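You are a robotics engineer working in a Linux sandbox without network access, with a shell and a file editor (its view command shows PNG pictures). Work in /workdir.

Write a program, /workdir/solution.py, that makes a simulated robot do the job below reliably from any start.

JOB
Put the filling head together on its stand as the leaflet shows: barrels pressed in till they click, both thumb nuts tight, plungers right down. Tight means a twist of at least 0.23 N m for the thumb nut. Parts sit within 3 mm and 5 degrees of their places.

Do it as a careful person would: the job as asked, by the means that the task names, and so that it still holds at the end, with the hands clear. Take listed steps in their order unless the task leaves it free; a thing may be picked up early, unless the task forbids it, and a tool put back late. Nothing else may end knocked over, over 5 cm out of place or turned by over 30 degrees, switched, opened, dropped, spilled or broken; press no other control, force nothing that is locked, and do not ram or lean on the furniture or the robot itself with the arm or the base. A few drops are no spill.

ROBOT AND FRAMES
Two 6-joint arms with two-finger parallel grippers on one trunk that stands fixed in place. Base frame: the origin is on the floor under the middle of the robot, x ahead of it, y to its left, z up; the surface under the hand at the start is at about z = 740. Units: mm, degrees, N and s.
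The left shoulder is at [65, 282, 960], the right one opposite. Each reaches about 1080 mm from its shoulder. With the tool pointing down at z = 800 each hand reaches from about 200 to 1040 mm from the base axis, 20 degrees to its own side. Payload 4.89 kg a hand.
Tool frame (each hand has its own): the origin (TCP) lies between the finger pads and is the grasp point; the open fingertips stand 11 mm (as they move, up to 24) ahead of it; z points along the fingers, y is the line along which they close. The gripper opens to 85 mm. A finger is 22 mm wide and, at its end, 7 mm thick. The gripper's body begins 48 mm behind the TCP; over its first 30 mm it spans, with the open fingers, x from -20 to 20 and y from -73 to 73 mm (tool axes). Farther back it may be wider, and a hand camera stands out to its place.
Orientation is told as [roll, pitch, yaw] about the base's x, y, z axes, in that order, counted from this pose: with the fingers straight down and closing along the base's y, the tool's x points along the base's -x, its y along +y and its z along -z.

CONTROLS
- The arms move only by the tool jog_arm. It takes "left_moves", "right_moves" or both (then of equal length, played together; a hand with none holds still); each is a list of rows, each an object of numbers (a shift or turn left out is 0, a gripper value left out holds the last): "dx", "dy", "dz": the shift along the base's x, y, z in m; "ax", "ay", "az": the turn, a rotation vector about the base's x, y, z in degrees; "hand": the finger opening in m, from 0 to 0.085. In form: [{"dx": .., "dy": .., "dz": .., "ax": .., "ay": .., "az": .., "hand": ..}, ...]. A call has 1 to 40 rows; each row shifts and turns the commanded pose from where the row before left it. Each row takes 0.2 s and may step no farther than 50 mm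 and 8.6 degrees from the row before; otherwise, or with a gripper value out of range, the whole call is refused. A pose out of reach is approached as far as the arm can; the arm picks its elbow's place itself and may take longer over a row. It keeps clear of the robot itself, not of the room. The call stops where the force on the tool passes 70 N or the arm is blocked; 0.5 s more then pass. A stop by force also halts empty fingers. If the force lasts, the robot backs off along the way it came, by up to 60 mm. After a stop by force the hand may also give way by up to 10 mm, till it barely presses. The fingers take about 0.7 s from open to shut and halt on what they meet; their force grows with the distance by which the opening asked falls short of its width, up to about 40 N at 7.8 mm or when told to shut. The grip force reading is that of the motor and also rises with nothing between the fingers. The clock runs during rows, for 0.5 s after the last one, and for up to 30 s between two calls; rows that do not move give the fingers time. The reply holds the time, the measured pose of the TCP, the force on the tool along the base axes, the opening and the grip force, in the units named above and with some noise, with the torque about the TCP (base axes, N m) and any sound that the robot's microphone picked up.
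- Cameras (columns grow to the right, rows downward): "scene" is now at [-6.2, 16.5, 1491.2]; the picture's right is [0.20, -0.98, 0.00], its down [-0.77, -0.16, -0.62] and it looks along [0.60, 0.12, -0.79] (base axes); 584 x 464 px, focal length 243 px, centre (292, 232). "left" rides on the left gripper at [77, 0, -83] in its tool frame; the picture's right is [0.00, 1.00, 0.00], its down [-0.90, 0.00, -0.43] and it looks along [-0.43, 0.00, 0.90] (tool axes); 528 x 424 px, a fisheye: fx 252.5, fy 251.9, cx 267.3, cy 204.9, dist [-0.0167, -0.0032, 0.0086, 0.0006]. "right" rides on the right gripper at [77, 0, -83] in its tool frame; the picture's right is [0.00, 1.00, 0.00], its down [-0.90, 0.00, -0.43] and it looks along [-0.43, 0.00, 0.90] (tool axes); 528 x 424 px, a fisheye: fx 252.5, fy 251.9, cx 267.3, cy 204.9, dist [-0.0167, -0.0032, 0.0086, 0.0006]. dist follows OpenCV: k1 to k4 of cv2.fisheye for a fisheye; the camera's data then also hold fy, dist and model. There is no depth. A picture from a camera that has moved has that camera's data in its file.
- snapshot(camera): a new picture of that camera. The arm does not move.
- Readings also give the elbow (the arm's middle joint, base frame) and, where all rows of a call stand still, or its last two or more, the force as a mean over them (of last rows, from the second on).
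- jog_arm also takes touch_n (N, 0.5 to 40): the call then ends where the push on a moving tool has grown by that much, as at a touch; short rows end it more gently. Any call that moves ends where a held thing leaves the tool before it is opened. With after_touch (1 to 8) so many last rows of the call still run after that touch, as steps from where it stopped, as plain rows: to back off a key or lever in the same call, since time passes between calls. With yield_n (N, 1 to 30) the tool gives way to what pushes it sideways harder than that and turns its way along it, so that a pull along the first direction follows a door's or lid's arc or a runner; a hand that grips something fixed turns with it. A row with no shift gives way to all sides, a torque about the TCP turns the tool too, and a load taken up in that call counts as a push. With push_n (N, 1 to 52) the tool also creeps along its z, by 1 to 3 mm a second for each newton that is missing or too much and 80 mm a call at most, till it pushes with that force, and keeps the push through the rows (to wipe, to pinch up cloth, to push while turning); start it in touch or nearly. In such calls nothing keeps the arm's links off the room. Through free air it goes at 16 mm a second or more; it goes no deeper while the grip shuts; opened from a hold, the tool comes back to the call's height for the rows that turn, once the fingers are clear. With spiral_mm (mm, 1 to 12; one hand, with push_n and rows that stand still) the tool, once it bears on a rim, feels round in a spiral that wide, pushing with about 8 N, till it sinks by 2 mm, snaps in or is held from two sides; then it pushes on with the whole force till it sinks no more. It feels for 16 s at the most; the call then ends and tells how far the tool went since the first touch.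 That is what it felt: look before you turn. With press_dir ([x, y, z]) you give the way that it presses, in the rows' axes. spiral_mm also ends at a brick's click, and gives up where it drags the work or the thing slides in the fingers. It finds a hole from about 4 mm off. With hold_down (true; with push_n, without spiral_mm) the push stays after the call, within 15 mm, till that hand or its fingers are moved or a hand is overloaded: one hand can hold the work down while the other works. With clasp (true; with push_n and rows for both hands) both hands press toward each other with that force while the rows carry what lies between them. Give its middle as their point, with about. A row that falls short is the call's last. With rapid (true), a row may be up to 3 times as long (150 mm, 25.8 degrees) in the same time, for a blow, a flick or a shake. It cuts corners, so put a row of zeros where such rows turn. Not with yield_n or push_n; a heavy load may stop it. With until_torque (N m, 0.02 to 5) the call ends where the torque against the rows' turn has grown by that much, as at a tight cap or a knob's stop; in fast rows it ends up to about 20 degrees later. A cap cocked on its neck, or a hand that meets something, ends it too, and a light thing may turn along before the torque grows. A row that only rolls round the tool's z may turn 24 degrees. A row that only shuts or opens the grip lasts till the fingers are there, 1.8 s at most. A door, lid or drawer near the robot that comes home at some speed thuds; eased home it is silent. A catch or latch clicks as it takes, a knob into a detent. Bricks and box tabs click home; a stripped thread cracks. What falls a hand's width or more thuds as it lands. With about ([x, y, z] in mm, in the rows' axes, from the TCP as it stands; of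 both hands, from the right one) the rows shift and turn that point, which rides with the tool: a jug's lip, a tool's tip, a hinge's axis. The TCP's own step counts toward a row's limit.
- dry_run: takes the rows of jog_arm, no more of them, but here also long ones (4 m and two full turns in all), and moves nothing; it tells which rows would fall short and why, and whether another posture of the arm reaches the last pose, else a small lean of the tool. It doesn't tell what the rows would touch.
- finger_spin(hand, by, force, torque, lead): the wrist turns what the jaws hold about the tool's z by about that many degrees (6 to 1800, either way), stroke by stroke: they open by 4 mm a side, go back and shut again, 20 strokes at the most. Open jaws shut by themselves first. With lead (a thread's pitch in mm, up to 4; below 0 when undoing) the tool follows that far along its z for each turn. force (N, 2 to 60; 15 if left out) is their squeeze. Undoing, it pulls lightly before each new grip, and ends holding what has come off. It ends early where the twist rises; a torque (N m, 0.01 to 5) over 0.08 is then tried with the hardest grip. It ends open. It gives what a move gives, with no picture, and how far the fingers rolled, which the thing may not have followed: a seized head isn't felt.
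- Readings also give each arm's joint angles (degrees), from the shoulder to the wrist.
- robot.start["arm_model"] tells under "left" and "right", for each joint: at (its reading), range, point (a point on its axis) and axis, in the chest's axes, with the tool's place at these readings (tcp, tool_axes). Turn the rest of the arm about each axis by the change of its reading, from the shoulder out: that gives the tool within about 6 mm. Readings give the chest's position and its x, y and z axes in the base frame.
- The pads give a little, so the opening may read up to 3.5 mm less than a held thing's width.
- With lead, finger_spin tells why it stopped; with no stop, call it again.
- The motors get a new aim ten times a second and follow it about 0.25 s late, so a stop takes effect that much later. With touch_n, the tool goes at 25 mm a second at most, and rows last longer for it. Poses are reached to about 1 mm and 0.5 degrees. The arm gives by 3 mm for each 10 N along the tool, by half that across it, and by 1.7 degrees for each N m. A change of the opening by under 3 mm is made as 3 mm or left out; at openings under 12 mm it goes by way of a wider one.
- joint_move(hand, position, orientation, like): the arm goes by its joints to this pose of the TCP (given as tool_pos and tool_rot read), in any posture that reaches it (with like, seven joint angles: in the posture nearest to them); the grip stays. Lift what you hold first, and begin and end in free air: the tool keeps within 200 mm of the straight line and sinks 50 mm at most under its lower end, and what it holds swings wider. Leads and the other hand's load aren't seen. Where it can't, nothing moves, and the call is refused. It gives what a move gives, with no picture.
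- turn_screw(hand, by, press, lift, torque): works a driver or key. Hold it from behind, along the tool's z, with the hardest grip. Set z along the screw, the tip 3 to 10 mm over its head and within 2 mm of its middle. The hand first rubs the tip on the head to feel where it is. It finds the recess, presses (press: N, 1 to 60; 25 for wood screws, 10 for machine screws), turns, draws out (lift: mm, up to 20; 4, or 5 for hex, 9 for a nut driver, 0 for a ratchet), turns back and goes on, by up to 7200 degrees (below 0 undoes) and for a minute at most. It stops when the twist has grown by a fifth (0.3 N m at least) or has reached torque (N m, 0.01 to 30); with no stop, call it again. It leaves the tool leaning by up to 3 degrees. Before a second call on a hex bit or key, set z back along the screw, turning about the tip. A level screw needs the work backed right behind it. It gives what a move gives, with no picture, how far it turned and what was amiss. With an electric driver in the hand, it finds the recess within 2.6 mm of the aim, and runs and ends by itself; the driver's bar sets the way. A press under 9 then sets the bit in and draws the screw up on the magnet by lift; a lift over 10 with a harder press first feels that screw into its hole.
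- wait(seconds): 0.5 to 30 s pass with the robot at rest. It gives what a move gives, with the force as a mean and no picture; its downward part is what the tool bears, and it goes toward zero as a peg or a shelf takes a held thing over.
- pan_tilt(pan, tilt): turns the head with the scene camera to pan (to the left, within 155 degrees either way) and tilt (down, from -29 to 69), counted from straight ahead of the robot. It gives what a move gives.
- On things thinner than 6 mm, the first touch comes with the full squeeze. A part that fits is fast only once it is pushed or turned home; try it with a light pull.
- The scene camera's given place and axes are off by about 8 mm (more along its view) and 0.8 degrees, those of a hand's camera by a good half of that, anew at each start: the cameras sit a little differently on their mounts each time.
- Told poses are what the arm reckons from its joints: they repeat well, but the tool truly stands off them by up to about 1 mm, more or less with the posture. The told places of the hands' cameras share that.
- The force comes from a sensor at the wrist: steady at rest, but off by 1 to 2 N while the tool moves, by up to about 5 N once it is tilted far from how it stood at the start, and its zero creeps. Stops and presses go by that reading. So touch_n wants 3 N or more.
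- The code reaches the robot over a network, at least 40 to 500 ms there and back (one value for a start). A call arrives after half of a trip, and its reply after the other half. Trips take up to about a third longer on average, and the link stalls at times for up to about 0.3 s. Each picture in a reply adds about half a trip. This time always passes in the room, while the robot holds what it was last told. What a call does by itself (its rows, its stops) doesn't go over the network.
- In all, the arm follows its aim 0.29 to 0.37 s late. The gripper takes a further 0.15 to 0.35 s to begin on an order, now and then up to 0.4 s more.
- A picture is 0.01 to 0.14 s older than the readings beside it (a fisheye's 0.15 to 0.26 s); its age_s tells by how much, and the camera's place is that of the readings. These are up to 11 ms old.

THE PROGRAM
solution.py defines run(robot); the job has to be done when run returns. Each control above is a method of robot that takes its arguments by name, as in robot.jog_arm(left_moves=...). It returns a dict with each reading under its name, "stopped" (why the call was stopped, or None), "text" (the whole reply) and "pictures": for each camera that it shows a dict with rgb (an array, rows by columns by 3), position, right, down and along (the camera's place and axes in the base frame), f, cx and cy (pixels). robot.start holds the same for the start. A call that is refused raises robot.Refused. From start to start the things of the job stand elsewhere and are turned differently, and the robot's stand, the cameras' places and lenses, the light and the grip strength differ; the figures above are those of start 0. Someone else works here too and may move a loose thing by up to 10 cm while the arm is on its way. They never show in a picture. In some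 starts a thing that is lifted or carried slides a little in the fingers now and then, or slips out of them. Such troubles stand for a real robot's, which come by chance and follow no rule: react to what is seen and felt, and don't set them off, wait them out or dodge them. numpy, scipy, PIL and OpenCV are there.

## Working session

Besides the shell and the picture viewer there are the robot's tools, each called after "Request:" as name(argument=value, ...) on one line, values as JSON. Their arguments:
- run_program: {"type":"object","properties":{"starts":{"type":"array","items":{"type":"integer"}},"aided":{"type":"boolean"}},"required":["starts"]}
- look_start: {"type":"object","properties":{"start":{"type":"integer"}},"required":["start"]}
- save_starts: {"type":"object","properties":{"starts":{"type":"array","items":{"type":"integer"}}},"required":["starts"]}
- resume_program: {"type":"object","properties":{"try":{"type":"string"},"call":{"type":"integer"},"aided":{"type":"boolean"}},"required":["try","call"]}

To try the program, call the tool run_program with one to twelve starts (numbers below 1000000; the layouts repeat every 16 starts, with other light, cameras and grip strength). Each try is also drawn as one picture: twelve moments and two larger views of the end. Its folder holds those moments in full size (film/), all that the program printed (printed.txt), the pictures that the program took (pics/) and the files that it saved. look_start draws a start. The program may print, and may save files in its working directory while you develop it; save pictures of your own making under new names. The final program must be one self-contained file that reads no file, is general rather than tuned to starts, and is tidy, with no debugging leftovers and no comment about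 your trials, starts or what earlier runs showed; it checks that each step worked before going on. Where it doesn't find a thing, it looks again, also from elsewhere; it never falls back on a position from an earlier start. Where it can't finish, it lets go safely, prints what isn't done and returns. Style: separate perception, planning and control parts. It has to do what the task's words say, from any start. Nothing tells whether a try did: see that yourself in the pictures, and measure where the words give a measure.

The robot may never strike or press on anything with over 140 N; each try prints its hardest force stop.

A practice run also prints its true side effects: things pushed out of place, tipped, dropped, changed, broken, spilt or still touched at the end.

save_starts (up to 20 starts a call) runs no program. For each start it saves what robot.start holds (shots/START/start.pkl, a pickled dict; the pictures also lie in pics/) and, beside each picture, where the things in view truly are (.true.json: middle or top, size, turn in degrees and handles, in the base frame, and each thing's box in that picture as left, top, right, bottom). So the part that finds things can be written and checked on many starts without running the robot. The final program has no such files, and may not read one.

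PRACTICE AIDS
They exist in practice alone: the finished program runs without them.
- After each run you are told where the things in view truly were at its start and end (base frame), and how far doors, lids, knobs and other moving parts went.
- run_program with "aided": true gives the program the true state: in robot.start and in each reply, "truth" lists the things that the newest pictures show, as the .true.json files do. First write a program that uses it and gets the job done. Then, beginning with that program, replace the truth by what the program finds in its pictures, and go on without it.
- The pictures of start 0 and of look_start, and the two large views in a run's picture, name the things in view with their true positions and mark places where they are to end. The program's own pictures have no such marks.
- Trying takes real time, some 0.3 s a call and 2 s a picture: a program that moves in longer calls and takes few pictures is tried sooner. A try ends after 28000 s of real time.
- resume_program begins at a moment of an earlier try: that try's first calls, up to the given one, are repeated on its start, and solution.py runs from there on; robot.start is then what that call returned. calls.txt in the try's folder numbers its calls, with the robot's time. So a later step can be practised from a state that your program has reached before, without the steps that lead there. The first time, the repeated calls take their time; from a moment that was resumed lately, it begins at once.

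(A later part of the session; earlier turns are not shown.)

```bash
cd /workdir; wc -l src/*; ls runs | tail -20; cat tmp/mock2.txt | tail -40
```

```text
   249 src/a_math.py
   168 src/b_models.py
   204 src/c_camera.py
   185 src/d_station.py
   328 src/e_parts.py
    94 src/k_arm.py
   158 src/l_space.py
   337 src/m_grips.py
   142 src/n_hand.py
   415 src/o_job.py
  2280 total
009_start2
009_start3
009_start4
009_start5
009_start6
009_start7
010_start10
010_start11
010_start12
010_start13
010_start14
010_start15
010_start8
010_start9
011_start0
011_start1
011_start2
012_start19
012_start20
012_start24
0: ok t1329 calls349 snaps112 lay4 single0/13 slowest3 real93 ['drop nozz180', 'move nozz', 'move barr', 'drop plun88', 'slide plun', 'drop plun88', 'move plun']  1x The plunger met a rim; lifting it again.
1: ok t1162 calls301 snaps98 lay4 single0/12 slowest4 real64 ['move nozz', 'drop nozz180', 'slide nozz', 'move thum', 'move thum']  
2: ok t1337 calls347 snaps110 lay6 single0/12 slowest4 real102 ['move nozz', 'move nozz', 'move nozz', 'move nozz', 'move nozz', 'move nozz', 'slide nozz', 'slide nozz', 'move nozz', 'drop nozz90', 'slide barr', 'move thum', 'slide plun', 'drop plun88', 'drop plun88', 'move plun']  
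3: ok t1103 calls288 snaps94 lay3 single0/12 slowest3 real123 ['move nozz', 'drop barr0', 'slide barr', 'drop thum0', 'slide plun', 'slide plun']  
4: ok t1677 calls490 snaps181 lay6 single0/12 slowest3 real179 ['drop nozz180', 'slide nozz', 'move nozz', 'drop nozz180', 'slide barr', 'slide barr', 'drop plun88', 'drop plun88', 'move plun', 'move plun', 'move plun', 'move plun']  9x No plunger can be gripped as it lies; looking again.
5: FAIL t1011 calls284 snaps76 lay3 single3/6 slowest5 real275 ['drop barr0', 'slide barr'] ['#111 unreachable', '#111 unreachable', '#111 unreachable', '#111 unreachable', '#111 unreachable', '#111 unreachable'] 2x Mishap: the left arm has no clear way. | 14x Mishap: the right arm has no clear way. | 1x Not done: guide plate 1, thumb nut 1, thumb nut 2, plunger 1, plunger 2, plunger 3.
6: ok t986 calls249 snaps82 lay1 single0/12 slowest2 real44 ['move nozz', 'slide nozz', 'drop nozz90', 'drop barr90']  
7: ok t1097 calls285 snaps94 lay2 single0/12 slowest3 real54 ['slide nozz', 'move barr', 'drop barr90', 'drop barr90', 'slide plun']  
8: ok t1030 calls262 snaps90 lay2 single0/12 slowest3 real57 ['move nozz', 'slide barr', 'drop barr0', 'move thum', 'move thum']  
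9: ok t959 calls235 snaps78 lay1 single0/12 slowest4 real56 ['slide barr']  
10: ok t890 calls222 snaps74 lay0 single0/12 slowest2 real34 ['slide plun']  
11: ok t1190 calls316 snaps102 lay4 single0/12 slowest6 real77 ['move nozz', 'move nozz', 'drop nozz72', 'slide nozz', 'drop nozz180', 'slide barr', 'drop thum180', 'drop thum0']  
12: ok t1170 calls299 snaps98 lay5 single0/12 slowest5 real123 ['move nozz', 'drop nozz90', 'move nozz', 'slide plun', 'slide plun', 'slide plun', 'slide plun']  
13: ok t1771 calls499 snaps171 lay11 single1/12 slowest5 real193 ['slide nozz', 'move barr', 'move barr', 'move barr', 'move barr', 'drop thum0', 'drop thum0', 'move thum', 'move thum', 'drop thum90', 'drop thum180', 'move thum', 'move thum', 'drop plun88'] ['#104 HIT -4.2', '#104 HIT -8.0', '#104 HIT -10.4', '#104 HIT -10.2', '#104 HIT -9.6', '#104 HIT -9.1'] 3x The fingers didn't get a good hold of the barrel; looking again.
14: ok t1335 calls342 snaps112 lay3 single0/12 slowest8 real162 ['drop nozz72', 'drop nozz72', 'drop barr0', 'move barr', 'drop guid90', 'drop plun88', 'drop plun88', 'move plun'] ['#163 HIT -4.1', '#163 HIT -6.5', '#163 HIT -6.1', '#166 HIT -7.1'] 1x No plunger can be gripped as it lies; looking again.
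15: ok t1588 calls443 snaps144 lay8 single0/12 slowest4 real110 ['drop nozz72', 'slide nozz', 'slide nozz', 'slide nozz', 'slide barr', 'drop thum0', 'drop thum180', 'move thum', 'drop thum180', 'slide plun', 'slide plun']  
```

```bash
cd /workdir; grep -v '^  #' runs/012_start19/log.txt | cut -c1-220 | head -150
```

```text
calibrate [623.6 15.0 739.7] yaw -0.00 q0.87 [0.3 -0.1 0.6] [-0.3 0.1 -0.5] (6.6s)
find_parts 16v guide plate [-120 0 20]1 (2.1s)
find_parts 16v plunger [10 -215 63]0; [10 -171 63]0; [10 -259 63]0 (2.0s)
find_parts 16v nozzle [-90 -34 10]72; [-211 144 14]89; [-46 265 10]72 (16.7s)
find_parts 16v barrel [106 119 11]90; [152 256 11]90; [51 149 14]96 (4.5s)
find_parts 16v thumb nut [-125 -359 8]0; [-35 -208 8]0 (6.1s)
next_pick === nozzle left direct=True at[-211 144 14] slant55 w28 c0.3 open44 lean34 camz-0.8 lift1 (1.3s)
fit_again nozzle m0.87 s0.64 moved[-0.1 -0.8 -0.0] 0.3deg err[-0.1 -1.0 -0.6] tilt 89.5/89 (0.4s)
fit_held 2v nozzle m0.67 s0.62 moved[-0.7 -0.2 0.8] 3.1deg err[0.3 -0.1 0.7] tilt 3.3/1 (0.8s)
fit_held 2v nozzle m0.76 s0.57 moved[-0.6 -0.1 -0.4] 1.1deg err[0.2 -0.5 0.5] tilt 1.2/3 (0.7s)
line_up short5 az-15 (3.0s)
lower True part-seat [0.1 0.1 6.1] (0.0s)
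fit_upright 2v nozzle m0.82 s0.58 moved[-0.3 -0.3 0.7] 0.2deg err[-0.7 -0.3 0.4] tilt 0.2/0 (0.1s)
!!! Nozzle 1 is set into the shelf.
next_pick === nozzle left direct=True at[-46 265 10] slant55 w28 c1.2 open34 lean19 camz-0.8 lift1 (2.0s)
fit_again nozzle m0.88 s0.45 moved[0.2 -0.4 -0.0] 0.8deg err[-0.2 -0.5 -0.6] tilt 72.0/72 (0.3s)
fit_held 2v nozzle m0.73 s0.59 moved[-0.7 0.6 -0.5] 0.8deg err[-1.2 -0.6 0.4] tilt 1.1/1 (0.6s)
line_up short2 az-60 (2.1s)
lower True part-seat [-0.1 -0.3 2.9] (0.0s)
fit_upright 2v nozzle m0.86 s0.48 moved[-0.2 0.6 0.2] 1.7deg err[-0.6 0.6 -0.1] tilt 1.7/0 (0.1s)
!!! Nozzle 2 is set into the shelf.
next_pick === nozzle right direct=False at[-90 -34 10] slant90 w16 c4.6 open26 lean18 camz0.0 lift1 (0.7s)
fit_again nozzle m0.85 s0.53 moved[-0.4 0.4 -0.0] 0.4deg err[-0.7 0.5 -0.6] tilt 72.0/72 (0.3s)
laying_out [-200 -219 46] (4.9s)
find_parts 3v nozzle [-203 -197 14]90 (2.7s)
next_pick === nozzle right direct=True at[-203 -197 14] slant55 w28 c0.3 open44 lean35 camz-0.8 lift1 (3.3s)
fit_again nozzle m0.89 s0.59 moved[-0.1 -0.6 0.0] 1.6deg err[-0.5 -0.0 0.4] tilt 89.5/87 (0.3s)
fit_held 2v nozzle m0.50 s0.54 moved[0.8 1.7 -0.1] 1.4deg err[0.9 0.8 -0.2] tilt 1.4/3 (1.0s)
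line_up None (2.3s)
laying_out [-222 230 27] (2.3s)
find_parts 3v nozzle [-206 200 14]89 (2.2s)
next_pick === nozzle right direct=True at[-206 200 14] slant55 w28 c0.3 open44 lean34 camz-0.8 lift1 (2.0s)
fit_again nozzle m0.88 s0.68 moved[-0.5 -0.3 -0.0] 1.5deg err[-0.7 -0.3 -0.6] tilt 89.5/89 (0.4s)
fit_held 2v nozzle m0.52 s0.64 moved[0.2 0.6 0.3] 0.2deg err[1.1 1.0 -0.3] tilt 0.5/1 (0.8s)
line_up short5 az60 (2.2s)
lower False part-seat [0.7 1.0 9.6] (0.0s)
!!! The nozzle met a rim; lifting it again.
fit_held 2v nozzle m0.51 s0.59 moved[-0.6 0.2 -0.0] 0.1deg err[0.4 1.6 -0.1] tilt 0.2/1 (0.8s)
line_up short5 az60 (1.3s)
lower False part-seat [0.1 0.6 9.7] (0.0s)
lower False part-seat [1.3 0.5 10.0] (0.0s)
lower False part-seat [1.0 1.4 8.7] (0.0s)
lower False part-seat [0.3 1.5 9.0] (0.0s)
lower False part-seat [-3.1 -0.5 13.0] (0.0s)
lower False part-seat [-1.8 -1.5 12.6] (0.0s)
lower False part-seat [0.5 -2.8 13.1] (0.0s)
!!! The nozzle met a rim; lifting it again.
laying_out [-205 164 28] (4.9s)
find_parts 3v nozzle [-205 201 14]89 (1.6s)
next_pick === nozzle left direct=True at[-205 201 14] slant55 w28 c0.3 open44 lean34 camz-0.8 lift1 (2.6s)
fit_again nozzle m0.89 s0.49 moved[-0.1 0.9 -0.0] 0.3deg err[0.1 0.2 0.4] tilt 89.5/87 (0.2s)
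fit_held 2v nozzle m0.86 s0.56 moved[-0.1 0.2 -0.1] 1.1deg err[-0.4 0.6 -0.3] tilt 1.2/3 (0.8s)
line_up short5 az60 (3.1s)
lower True part-seat [0.4 0.4 4.5] (0.0s)
fit_upright 2v nozzle m0.89 s0.67 moved[0.3 0.7 0.1] 0.7deg err[-0.1 0.7 -0.2] tilt 0.7/0 (0.1s)
!!! Nozzle 3 is set into the shelf.
next_pick === barrel left direct=True at[152 256 11] slant55 w22 c0.3 open32 lean35 camz-0.8 lift1 (0.6s)
fit_again barrel m0.83 s0.55 moved[1.0 0.3 -0.0] 0.2deg err[0.0 -0.1 -0.6] tilt 90.0/90 (0.3s)
fit_held 2v barrel m0.87 s0.66 moved[-0.5 -0.2 0.1] 0.4deg err[0.1 -0.3 -0.2] tilt 0.2/0 (0.4s)
line_up short0 az-15 (1.7s)
lower True part-seat [-0.5 -0.2 1.6] (0.0s)
fit_upright 2v barrel m0.81 s0.69 moved[0.8 -0.6 0.1] 0.6deg err[0.4 -0.6 -0.2] tilt 0.6/0 (0.0s)
!!! Barrel 1 is pressed in till it clicked.
next_pick === barrel left direct=True at[51 149 14] slant65 w22 c1.8 open38 lean22 camz-0.9 lift1 (0.6s)
fit_again barrel m0.83 s0.58 moved[0.3 -0.3 -0.0] 0.2deg err[-0.3 0.0 0.4] tilt 95.7/94 (0.4s)
fit_held 2v barrel m0.81 s0.61 moved[0.8 -0.1 -0.7] 1.7deg err[0.3 -0.0 -0.6] tilt 1.6/178 (0.7s)
line_up short0 az0 (3.0s)
lower False part-seat [-0.2 0.2 8.4] (0.0s)
!!! The barrel met a rim; lifting it again.
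fit_held 2v barrel m0.80 s0.66 moved[-0.4 0.2 0.0] 0.2deg err[-0.0 0.1 0.1] tilt 0.1/180 (0.7s)
line_up short0 az15 (1.4s)
lower True part-seat [0.9 0.1 1.2] (0.0s)
fit_upright 2v barrel m0.76 s0.64 moved[0.6 -0.2 -0.5] 0.2deg err[0.2 -0.2 -0.8] tilt 0.2/180 (0.1s)
!!! Barrel 2 is pressed in till it clicked.
next_pick === barrel left direct=False at[106 119 11] slant90 w22 c3.9 open38 lean10 camz-1.0 lift1 (2.5s)
fit_again barrel m0.78 s0.53 moved[0.6 0.3 -0.0] 0.3deg err[-0.0 -0.0 -0.6] tilt 90.0/90 (0.4s)
laying_out [-213 186 28] (0.5s)
find_parts 3v barrel [-204 200 11]90 (0.7s)
next_pick === barrel left direct=True at[-204 200 11] slant55 w22 c0.3 open38 lean35 camz-0.8 lift1 (0.2s)
fit_again barrel m0.85 s0.59 moved[-0.3 -1.0 -0.0] 0.2deg err[-0.2 -0.4 -0.6] tilt 90.0/90 (0.3s)
fit_held 2v barrel m0.88 s0.61 moved[-0.0 0.2 0.3] 0.3deg err[0.1 -0.5 0.2] tilt 0.0/180 (0.6s)
line_up short0 az-15 (1.9s)
lower True part-seat [-0.2 0.1 1.6] (0.0s)
fit_upright 2v barrel m0.85 s0.54 moved[-0.7 0.2 -0.1] 0.8deg err[-1.1 0.2 -0.4] tilt 0.8/180 (0.0s)
!!! Barrel 3 is pressed in till it clicked.
next_pick === guide plate left direct=True at[-120 0 20] slant0 w36 c0.0 open52 lean1 camz0.0 lift1 (1.0s)
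fit_again guide plate m0.86 s0.49 moved[0.1 -0.3 -0.0] 0.0deg err[-0.3 -0.1 -0.4] tilt 0.9/0 (0.4s)
fit_held 2v guide plate m0.72 s0.59 moved[-0.2 -0.2 -0.3] 0.2deg err[0.3 0.4 -1.1] tilt 0.2/1 (0.7s)
line_up short0 az66 (1.7s)
lower True part-seat [-0.3 0.1 0.3] (0.0s)
fit_upright 2v guide plate m0.84 s0.73 moved[-0.4 -0.1 -0.4] 0.3deg err[0.2 -0.1 -0.7] tilt 0.3/0 (0.1s)
!!! Guide plate 1 is pressed down to its stop.
next_pick === thumb nut right direct=True at[-125 -359 8] slant0 w28 c0.0 open44 lean0 camz0.0 lift1 (0.8s)
fit_again thumb nut m0.85 s0.48 moved[0.4 -0.5 -0.0] 0.0deg err[0.1 -1.1 0.2] tilt 0.0/0 (0.3s)
fit_held 2v thumb nut m0.74 s0.56 moved[-0.5 -0.2 1.0] 2.3deg err[-0.1 0.5 0.7] tilt 2.2/0 (0.7s)
line_up short0 az15 (1.9s)
lower False part-seat [0.7 0.8 15.9] (0.0s)
!!! The thumb nut met a rim; lifting it again.
fit_held 2v thumb nut m0.77 s0.55 moved[0.1 -0.4 -0.3] 0.0deg err[-0.2 0.3 0.4] tilt 0.4/2 (0.9s)
line_up short0 az15 (1.8s)
lower False part-seat [0.4 0.3 15.5] (0.0s)
lower False part-seat [2.2 0.3 16.9] (0.0s)
lower False part-seat [1.1 2.6 16.6] (0.0s)
lower False part-seat [-0.6 0.6 15.3] (0.0s)
lower True part-seat [-0.2 -0.1 6.1] (0.0s)
fit_upright 2v thumb nut m0.79 s0.59 moved[0.5 -0.0 0.2] 0.5deg err[0.1 -0.0 0.4] tilt 0.5/0 (0.1s)
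!!! Thumb nut 1 is tightened to 0.4 N m.
next_pick === thumb nut right direct=False at[-35 -208 8] slant35 w28 c1.6 open44 lean35 camz-0.6 lift1 (0.4s)
fit_again thumb nut m0.75 s0.70 moved[0.2 0.3 -0.0] 0.0deg err[-0.5 0.2 0.2] tilt 0.0/0 (0.3s)
laying_out [-205 -210 27] (0.9s)
find_parts 3v thumb nut [-205 -201 8]0 (1.0s)
next_pick === thumb nut right direct=True at[-205 -201 8] slant0 w28 c0.0 open44 lean0 camz0.0 lift1 (0.3s)
fit_again thumb nut m0.84 s0.55 moved[0.8 -0.8 -0.0] 0.0deg err[0.0 -0.7 0.2] tilt 0.0/0 (0.2s)
fit_held 2v thumb nut m0.76 s0.52 moved[-0.5 0.2 1.0] 3.3deg err[-0.1 -0.6 -0.4] tilt 3.6/0 (0.5s)
fit_held 2v thumb nut m0.76 s0.58 moved[0.4 0.6 0.1] 1.2deg err[-0.0 0.8 -0.1] tilt 1.4/3 (0.4s)
line_up short0 az16 (2.4s)
lower True part-seat [0.5 0.5 5.7] (0.0s)
fit_upright 2v thumb nut m0.76 s0.58 moved[0.5 0.5 0.4] 0.8deg err[0.1 0.5 0.6] tilt 0.8/0 (0.1s)
!!! Thumb nut 2 is tightened to 0.4 N m.
next_pick === plunger right direct=True at[10 -259 63] slant0 w22 c0.0 open38 lean0 camz0.0 lift1 (1.0s)
fit_again plunger m0.83 s0.47 moved[0.5 0.2 -0.0] 0.0deg err[0.1 0.4 0.0] tilt 0.5/0 (0.3s)
fit_held 2v plunger m0.81 s0.59 moved[1.4 0.5 0.6] 0.3deg err[1.0 0.6 0.3] tilt 0.3/0 (0.7s)
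line_up short0 az-170 (1.6s)
lower True part-seat [0.4 0.9 0.8] (0.0s)
fit_upright 2v plunger m0.86 s0.60 moved[-0.1 -0.1 -1.0] 0.1deg err[0.5 -0.0 -1.2] tilt 0.1/0 (0.1s)
!!! Plunger 1 is pressed down to its stop.
next_pick === plunger right direct=True at[10 -215 63] slant0 w22 c0.0 open38 lean0 camz0.0 lift1 (1.0s)
fit_again plunger m0.83 s0.52 moved[0.5 -0.3 -0.0] 0.0deg err[0.1 -0.1 0.1] tilt 0.3/0 (0.3s)
fit_held 2v plunger m0.81 s0.58 moved[1.2 -0.1 0.3] 0.7deg err[0.6 0.5 0.5] tilt 1.0/1 (1.0s)
line_up short0 az-170 (1.8s)
lower True part-seat [0.9 -0.3 0.6] (0.0s)
fit_upright 2v plunger m0.84 s0.64 moved[0.6 -0.2 -0.7] 0.7deg err[0.2 -0.2 -1.0] tilt 0.7/0 (0.1s)
!!! Plunger 2 is pressed down to its stop.
next_pick === plunger right direct=True at[10 -171 63] slant0 w22 c0.0 open38 lean0 camz0.0 lift1 (0.6s)
fit_again plunger m0.83 s0.50 moved[0.3 -0.3 -0.0] 0.0deg err[-0.1 0.0 -0.3] tilt 0.2/0 (0.2s)
fit_held 2v plunger m0.83 s0.57 moved[0.9 0.6 0.8] 1.3deg err[0.9 1.2 0.8] tilt 1.1/1 (1.0s)
line_up short0 az-144 (1.9s)
lower True part-seat [-0.1 1.0 0.9] (0.0s)
fit_upright 2v plunger m0.85 s0.56 moved[0.1 0.3 -0.8] 0.4deg err[0.7 0.3 -1.0] tilt 0.4/0 (0.1s)
!!! Plunger 3 is pressed down to its stop.
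!!! The filling head is put together.
real 2376 cpu 160
```

```bash
cd /workdir; cat src/o_job.py
```

```text
# ======================================================================================================
# The job
# ======================================================================================================

# Poses (x, y, z, yaw, lean) from which the left hand looks; the right mirrors them.
# The lookouts are told from the table's level under the robot, the others in the station's frame.
LOOKOUTS = [(480, 120, 440, 0, -10), (520, 330, 450, -20, -5)]
SURVEY = [(-150, 230, 300, 0, -15), (90, 260, 320, -60, -10), (50, 70, 310, 10, -8), (-30, 10, 215, -80, -10),
          (-30, -40, 215, 80, -10), (-150, 40, 170, 0, 25), (-50, 215, 180, 0, -10)]
OUTSKIRTS = [(-260, 60, 260, 0, -20), (-230, 400, 280, 30, -15), (60, 430, 300, 0, -10), (200, 330, 330, -70, 0)]

HOVER = 16.0
TAPS = np.array([[2, 0, 0], [1, 2, 0], [-1, 2, 0], [-2, 0, 0], [-1, -2, 0], [1, -2, 0]])
CLICK_FORCES, SEATING_FORCES = (22.0, 35.0), {PLATE: 8.0, PLUNGER: 14.0}
NUT_PITCH, NUT_THREAD, NUT_TORQUE = 1.25, 5.0, 0.4


def centred(kind, held, grip):
    """A part's pose in the tool, once the closing jaws have centred and squared it."""
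    planned = grip.tool.inverse()
    sense = np.sign(held.axis @ planned.axis)
    pitch = angle_about(planned.axis, sense * held.axis, Y) if abs(planned.axis[1]) < 0.5 else 0
    axes = turn(pitch * Y) @ planned.R
    anchor = np.clip(grip.tool.to_world(15 * Z)[2], -kind.reach, kind.reach) * Z
    seen = held.to_world(sense * anchor)
    return Pose([seen[0], planned.to_world(anchor)[1], seen[2]] - axes @ anchor, axes)


class Job:
    def __init__(self, robot):
        readings = dict(robot.start)
        self.hands = left, right = [Hand(robot, side, readings) for side in ("left", "right")]
        self.first_views = [left.view(right, robot.start["pictures"]["left"]),
                            right.view(left, robot.start["pictures"]["right"])]
        self.scene = self.planner = None

    # Getting about

    def way(self, hand, goal, parked=False):
        space = self.planner.space(hand, [hand.part], clearance=6, parked=parked)
        return space.route(hand.pose, goal, hand.opening, hand.load)

    def park(self, hand):
        """Takes the hand out of the other's way; False if it is hemmed in."""
        legs = None if hand.parked else self.way(hand, hand.park)
        if legs:
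            hand.follow(legs)
        return hand.parked

    def travel(self, hand, goal, opening=None, onward=()):
        """Takes the hand by a clear way to the goal and gives it this opening.

        The other arm makes way if it has to, also for the poses that are to follow.
        """
        legs, other = self.way(hand, goal, parked=True), self.planner.other(hand)
        if not legs and opening is not None:
            hand.let_go(opening)
            legs = self.way(hand, goal, parked=True)
        if legs and self.planner.crowded(hand, [pose for leg in legs for pose in leg[::-2]] + list(onward)):
            if not self.park(other):
                legs = self.way(hand, goal)
        if not legs:
            raise Mishap(f"the {hand.side} arm has no clear way")
        hand.follow(legs, opening)

    def withdraw(self, hand):
        """Backs the hand out of a tight place, by touch."""
        for _ in range(3):
            space = self.planner.space(hand, [hand.part], clearance=-10)
            if space.gap(hand.pose, hand.opening, hand.load, slack=0) > 6 and hand.pose.p[2] > self.scene.table + 55:
                break
            ways = [Z] if hand.part else [Z, -hand.pose.axis, unit(Z - hand.pose.axis)]
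            way = max(ways, key=lambda way: sum(max(-9, space.gap(hand.pose.shifted(step * way), hand.opening, slack=0))
                                                for step in (8, 16, 28, 40)))
            hand.shift(40 * way, touch=15)

    # Looking

    def look(self, hand):
        return hand.view(self.planner.other(hand))

    def tour(self, frame, stops):
        """Views from those of the given poses that are free, taken by each hand in turn."""
        views = []
        for hand in sorted(self.hands, key=lambda hand: hand.parked):
            self.park(self.planner.other(hand))
            for x, y, z, yaw, lean in stops:
                legs = self.way(hand, frame * Pose([x, hand.sign * y, z], hand_axes(hand.sign * yaw, lean)))
                if legs:
                    hand.follow(legs)
                    views.append(self.look(hand))
        return views

    def look_round(self, hands, marks, views, count, without=(), shunned=()):
        """The given views and so many more of the marks, each from a new side, by the hand that does it best."""
        views = list(views)
        for _ in range(count):
            plans = [(self.planner.viewpoint(hand, marks, [view.pose.p for view in views], without, shunned), hand)
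                     for hand in hands]
            (_, legs), hand = min(filter(lambda plan: plan[0], plans), key=lambda plan: plan[0][0], default=((0, []), None))
            if legs:
                hand.follow(legs)
            views += [self.look(hand)] if hand else []
        return views

    def look_at_stand(self, hand, part, pose, count, shunned=()):
        """Views of a part at the stand: this hand's own from where it is, and so many of the other's."""
        marks = pose.to_world(part.kind.skin[::len(part.kind.skin) // 40])
        views = self.look_round([self.planner.other(hand)], marks, [self.look(hand)], count, [part], shunned)
        return [align_to_stand(view, self.scene, [part]) for view in views]

    def survey(self):
        """Finds the station, calibrates the cameras on it and enters all that stands on the table."""
        views = self.first_views
        for _ in range(3):
            station, score = find_station_roughly(views)
            self.scene = Scene(station)
            self.planner = Planner(self.scene, self.hands)
            if score > 0.5:
                self.scene.surroundings = [block(260, 0, 180, 700, 0, LEAFLET_HEIGHT).moved(station)]
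                views = self.tour(station, SURVEY)
                station, quality = calibrate(views, station)
                if quality > 0.5:
                    break
            views = views + self.tour(Pose(TABLE_HEIGHT * Z), LOOKOUTS)
        else:
            raise Mishap("the stand wasn't found")
        self.scene = self.planner.scene = Scene(station)
        find_surroundings(self.scene, views + self.first_views)
        self.take_stock(views + self.first_views)

    def missing(self, kind):
        return len(kind.seats) - sum(part.kind is kind for part in self.scene.parts)

    def enter(self, kind, views, around=None):
        """Enters those parts of the kind that the scene lacks and the views show."""
        if views and self.missing(kind):
            self.scene.parts += find_parts(kind, self.scene, views, self.missing(kind), around)

    def take_stock(self, views):
        """Enters all loose things anew."""
        self.scene.parts = [part for part in self.scene.parts if part.seat is not None]
        for kind in (PLATE, PLUNGER, NOZZLE, BARREL, NUT):
            self.enter(kind, views)
        find_clutter(self.scene, views)

    def find_again(self, part):
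        """Looks for a part round where it was last, and then all over the table."""
        self.scene.parts.remove(part)
        kind, place = part.kind, part.pose.to_world(part.kind.blob)
        marks = np.r_[place[:2], self.scene.table + 12] + grid((-40, 0, 40), (-40, 0, 40), [0])
        if self.seat_of(part) is not None:
            marks = np.vstack([marks, part.pose.to_world(kind.painted[0].skin(15))])
        views = self.look_round(self.hands, marks, [], 3)
        missing = self.missing(kind)
        self.enter(kind, views, place)
        if self.missing(kind) == missing:
            self.enter(kind, views + self.tour(self.scene.station, SURVEY))

    # Picking up and laying down

    def grasp(self, pick):
        """Looks at the part once more and grips it; False if it isn't where the pick was planned."""
        hand, part, kind = pick.hand, pick.part, pick.part.kind
        self.planner.failed.append(pick.tool)
        self.travel(hand, pick.tool.shifted(pick.approach), pick.opening, [pick.tool, pick.tool.shifted(45 * Z)])
        fit = fit_again(part, self.look(hand), self.scene)
        if not fit.sound:
            print(f"The {kind.name} isn't where it was; looking for it.")
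            self.find_again(part)
            return False
        tool = fit.pose * part.pose.inverse() * pick.tool
        if kind.round and abs(part.pose.axis[2]) > 0.9:
            tool = pick.tool.shifted(fit.pose.to_world(kind.blob) - part.pose.to_world(kind.blob))
        part.pose = fit.pose
        if self.planner.space(hand, [part], clearance=0).gap(tool, pick.opening, None, 1, slack=0) < -0.3:
            return False
        if hand.feel((tool.shifted(0.8 * pick.approach), 4), (tool.shifted(8 * unit(pick.approach)), 5), (tool, 1.6)) < 2:
            hand.shut()
            if abs(hand.opening - pick.grip.width + 0.3) < 1.3 or hand.opening > 5 and not pick.grip.fits:
                hand.hold(part, centred(kind, hand.pose.inverse() * part.pose, pick.grip))
                return True
            hand.let_go(pick.opening)
        print(f"The fingers didn't get a good hold of the {kind.name}; looking again.")
        hand.feel((tool.shifted(pick.approach), 5), touch=15)
        self.find_again(part)
        return False

    def lift(self, pick):
        hand = pick.hand
        if hand.feel(*[(hand.pose.shifted(shift), 5) for shift in np.cumsum(pick.lift, axis=0)], touch=10) > 5:
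            raise Mishap(f"the {pick.part.kind.name} is caught")

    def release(self, hand, retreat):
        hand.let_go(hand.opening + RELEASE)
        hand.shift(retreat, touch=10)

    def lay_down(self, hand, seat=None):
        """Lays the held part on the open table."""
        placement = self.planner.laying_out(hand, seat)
        if not placement:
            raise Mishap(f"there is no room to lay the {hand.part.kind.name} down")
        tool = placement.tool
        self.travel(hand, tool.shifted(35 * Z), onward=[tool, tool.shifted(placement.retreat)])
        hand.feel((tool.shifted(12 * Z), 4), (tool.shifted(-4 * Z), 1.2), touch=4)
        self.release(hand, placement.retreat)

    def lay_out(self, hand, seat=None):
        part = hand.part
        self.lay_down(hand, seat)
        self.find_again(part)

    # Fitting

    def line_up(self, hand, seat):
        """Brings the held part upright just over its seat, as both cameras show it to sit in the fingers.

        Returns the placement, or None where the part can't be fitted from this grip.
        """
        part, kind, looked = hand.part, hand.part.kind, False
        for _ in range(4):
            space = self.planner.space(hand, [part], parked=True)
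            best = best_placement(space, kind, hand.held, seat, hand.pose if looked else None)
            if not best:
                break
            tool, short, retreat = best[1]
            hover, onward = tool.shifted((kind.entry + HOVER - short) * Z), [tool, tool.shifted(retreat)]
            askew = norm(rotvec(hover.R @ hand.pose.R.T))
            if looked and norm(hover.p - hand.pose.p) < 10 and askew < 3:
                if askew > 0.6:
                    hand.feel((hover, 3))
                return best[1]
            self.travel(hand, hover, onward=onward)
            shunned = [solid.grown(30) for pose in [hover] + onward for solid in arm_hull(hand.arm, pose)]
            fit = fit_held(part, hand.pose, self.look_at_stand(hand, part, part.pose, 1, shunned), self.scene)
            if not fit.sound:
                break
            hand.held, part.pose, looked = hand.pose.inverse() * fit.pose, fit.pose, True
        return None

    def lower(self, hand, seat, short, aside=0 * Z):
        """Lowers the held part by touch, first its tip and then its middle on the seat's axis (or so far aside).

        True if it gets to so far short of its seat.
        """
        part, kind, start = hand.part, hand.part.kind, hand.pose
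        middle, clicks = part.pose.p, hand.clicks
        tip = middle - kind.reach * np.sign(part.pose.axis[2]) * part.pose.axis

        def over(point, height):
            return start.shifted(np.r_[(seat.p + aside - point)[:2], seat.p[2] + max(height, short) - middle[2]])

        if middle[2] - seat.p[2] > short + 2.5:
            top = min(kind.entry + 6, middle[2] - seat.p[2] + 5)
            hand.feel((over(tip, top), 4), (over(tip, top - 12), 1.5), (over(middle, short), 2.2))
        return part.pose.p[2] - seat.p[2] < short + 2.5 or hand.clicks > clicks

    def insert(self, hand, seat):
        """Gets the held part into its seat as far as it goes without force; returns the placement, or None."""
        kind = hand.part.kind
        for taps in ([], TAPS):
            placement = self.line_up(hand, seat)
            if not placement:
                break
            short = NUT_THREAD if kind is NUT else placement.short
            if self.lower(hand, seat, short) or any(self.lower(hand, seat, short, aside) for aside in taps):
                return placement
            print(f"The {kind.name} met a rim; lifting it again.")
            hand.shift((seat.p[2] + kind.entry + HOVER - hand.part.pose.p[2]) * Z, 4, touch=15)
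        return None

    def make_fast(self, hand, clicks):
        """Does what the lowered part still needs; returns in words how it is fast now, or None."""
        kind = hand.part.kind
        if kind is NUT:
            tight = any(hand.screw(1800, NUT_PITCH, NUT_TORQUE) for _ in range(4))
            return f"tightened to {NUT_TORQUE} N m" if tight else None
        if kind is BARREL:
            for force in CLICK_FORCES:
                firm = hand.clicks > clicks or hand.press(force)
            return "pressed in till it clicked" if hand.clicks > clicks else f"pressed with {force:.0f} N" if firm else None
        if kind is NOZZLE:
            return "set into the shelf"
        return "pressed down to its stop" if hand.press(SEATING_FORCES[kind]) else None

    def seat_of(self, part):
        """The open seat in which a part already stands, if not yet home; or None."""
        for index in self.scene.open_seats(part.kind):
            x, y, z = self.scene.seat(part.kind, index).to_local(part.pose.p)
            if np.hypot(x, y) < 3 and -4 < z < part.kind.entry - 2 and abs(part.pose.axis[2]) > 0.98:
                return index
        return None

    def fit(self, pick, index):
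        """Fits the part that has just been gripped to that seat, and makes sure that it sits there."""
        hand, part, clicks = pick.hand, pick.part, pick.hand.clicks
        seat = self.scene.seat(part.kind, index)
        if self.seat_of(part) == index and self.lower(hand, seat, NUT_THREAD if part.kind is NUT else 2):
            retreat = pick.approach
        else:
            self.lift(pick)
            placement = self.insert(hand, seat)
            if not placement:
                return self.lay_out(hand, seat)
            retreat = placement.retreat
        fast = self.make_fast(hand, clicks)
        self.release(hand, retreat)
        return self.check(hand, part, index, fast)

    def check(self, hand, part, index, fast):
        """Looks whether the part sits in its seat, and enters it there if it does and is fast."""
        kind, seat = part.kind, self.scene.seat(part.kind, index)
        for count in (1, 3):
            views = self.look_at_stand(hand, part, seat, count)
            fit = fit_upright(Evidence(kind, views, self.scene, [part]), seat, kind.entry)
            if fit.sound and norm(fit.pose.p - seat.p) < 2 and fast:
                print(f"{kind.name.capitalize()} {index + 1} is {fast}.")
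                part.pose, part.seat = seat, index
                return
        print(f"The {kind.name} isn't home yet.")
        if fit.sound:
            part.pose = fit.pose
        else:
            self.find_again(part)

    # The course of the job

    def advance(self, kind):
        """One move toward filling the next seat of this kind."""
        parts = self.scene.loose(kind)
        begun = [part for part in parts if self.seat_of(part) is not None][:1]
        index = self.seat_of(begun[0]) if begun else self.scene.open_seats(kind)[0]
        seat = self.scene.seat(kind, index)
        plan = self.planner.next_pick(begun or parts, seat)
        if not plan:
            print(f"No {kind.name} can be gripped as it lies; looking again.")
            self.find_again(parts[0])
        elif self.grasp(plan[0]):
            pick, direct = plan
            if direct:
                self.fit(pick, index)
            else:
                self.lift(pick)
                self.lay_out(pick.hand, seat if pick.part.kind is kind else None)

    def recover(self, mishap):
        """Frees the hands after a mishap, and finds what they lost."""
        for hand in sorted(self.hands, key=lambda hand: hand.part is None):
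            part = hand.part
            if part and isinstance(mishap, Dropped):
                hand.let_go(hand.width + RELEASE)
            self.withdraw(hand)
            if hand.part:
                self.lay_down(hand)
            if part:
                self.find_again(part)

    def fill(self, kind):
        """Fills the next seat of this kind, taking stock of the table whenever it gets nowhere; False if it fails."""
        wanted, mishap, stocktakings = len(self.scene.open_seats(kind)), None, 0
        self.planner.failed = []
        for attempt in range(1, 15):
            try:
                if mishap:
                    self.recover(mishap)
                mishap = None
                while not self.scene.loose(kind) or attempt > 5 * (stocktakings + 1):
                    if stocktakings == 2:
                        print(f"No {kind.name} is to be found.")
                        return False
                    stocktakings += 1
                    self.take_stock(self.tour(self.scene.station, SURVEY + OUTSKIRTS))
                self.advance(kind)
            except Mishap as new:
                print(f"Mishap: {new}.")
                mishap = new
            if len(self.scene.open_seats(kind)) < wanted:
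                return True
        return False

    def assemble(self):
        self.survey()
        for kind in KINDS:
            while self.scene.open_seats(kind):
                if not self.fill(kind):
                    return

    def set_down_here(self, hand):
        hand.shift((self.scene.table - hand.pose.p[2]) * Z, 3, touch=4)
        self.release(hand, 45 * Z)

    def finish(self):
        """Lets go, clears the hands and prints what isn't done."""
        for hand in sorted(self.hands, key=lambda hand: hand.part is None) if self.planner else []:
            for step in (self.withdraw, self.lay_down, self.set_down_here, self.park):
                try:
                    if hand.part or step in (self.withdraw, self.park):
                        step(hand)
                except Mishap as mishap:
                    print(f"Mishap: {mishap}.")
                    hand.part = None if isinstance(mishap, Dropped) else hand.part
        fitted = [(part.kind, part.seat) for part in self.scene.parts] if self.scene else []
        undone = [f"{kind.name} {index + 1}" for kind in KINDS for index in range(len(kind.seats))
                  if (kind, index) not in fitted]
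        print("Not done: " + ", ".join(undone) + "." if undone else "The filling head is put together.")


def run(robot):
    job = Job(robot)
    try:
        job.assemble()
    except Mishap as mishap:
        print(f"Mishap: {mishap}.")
    finally:
        job.finish()
```

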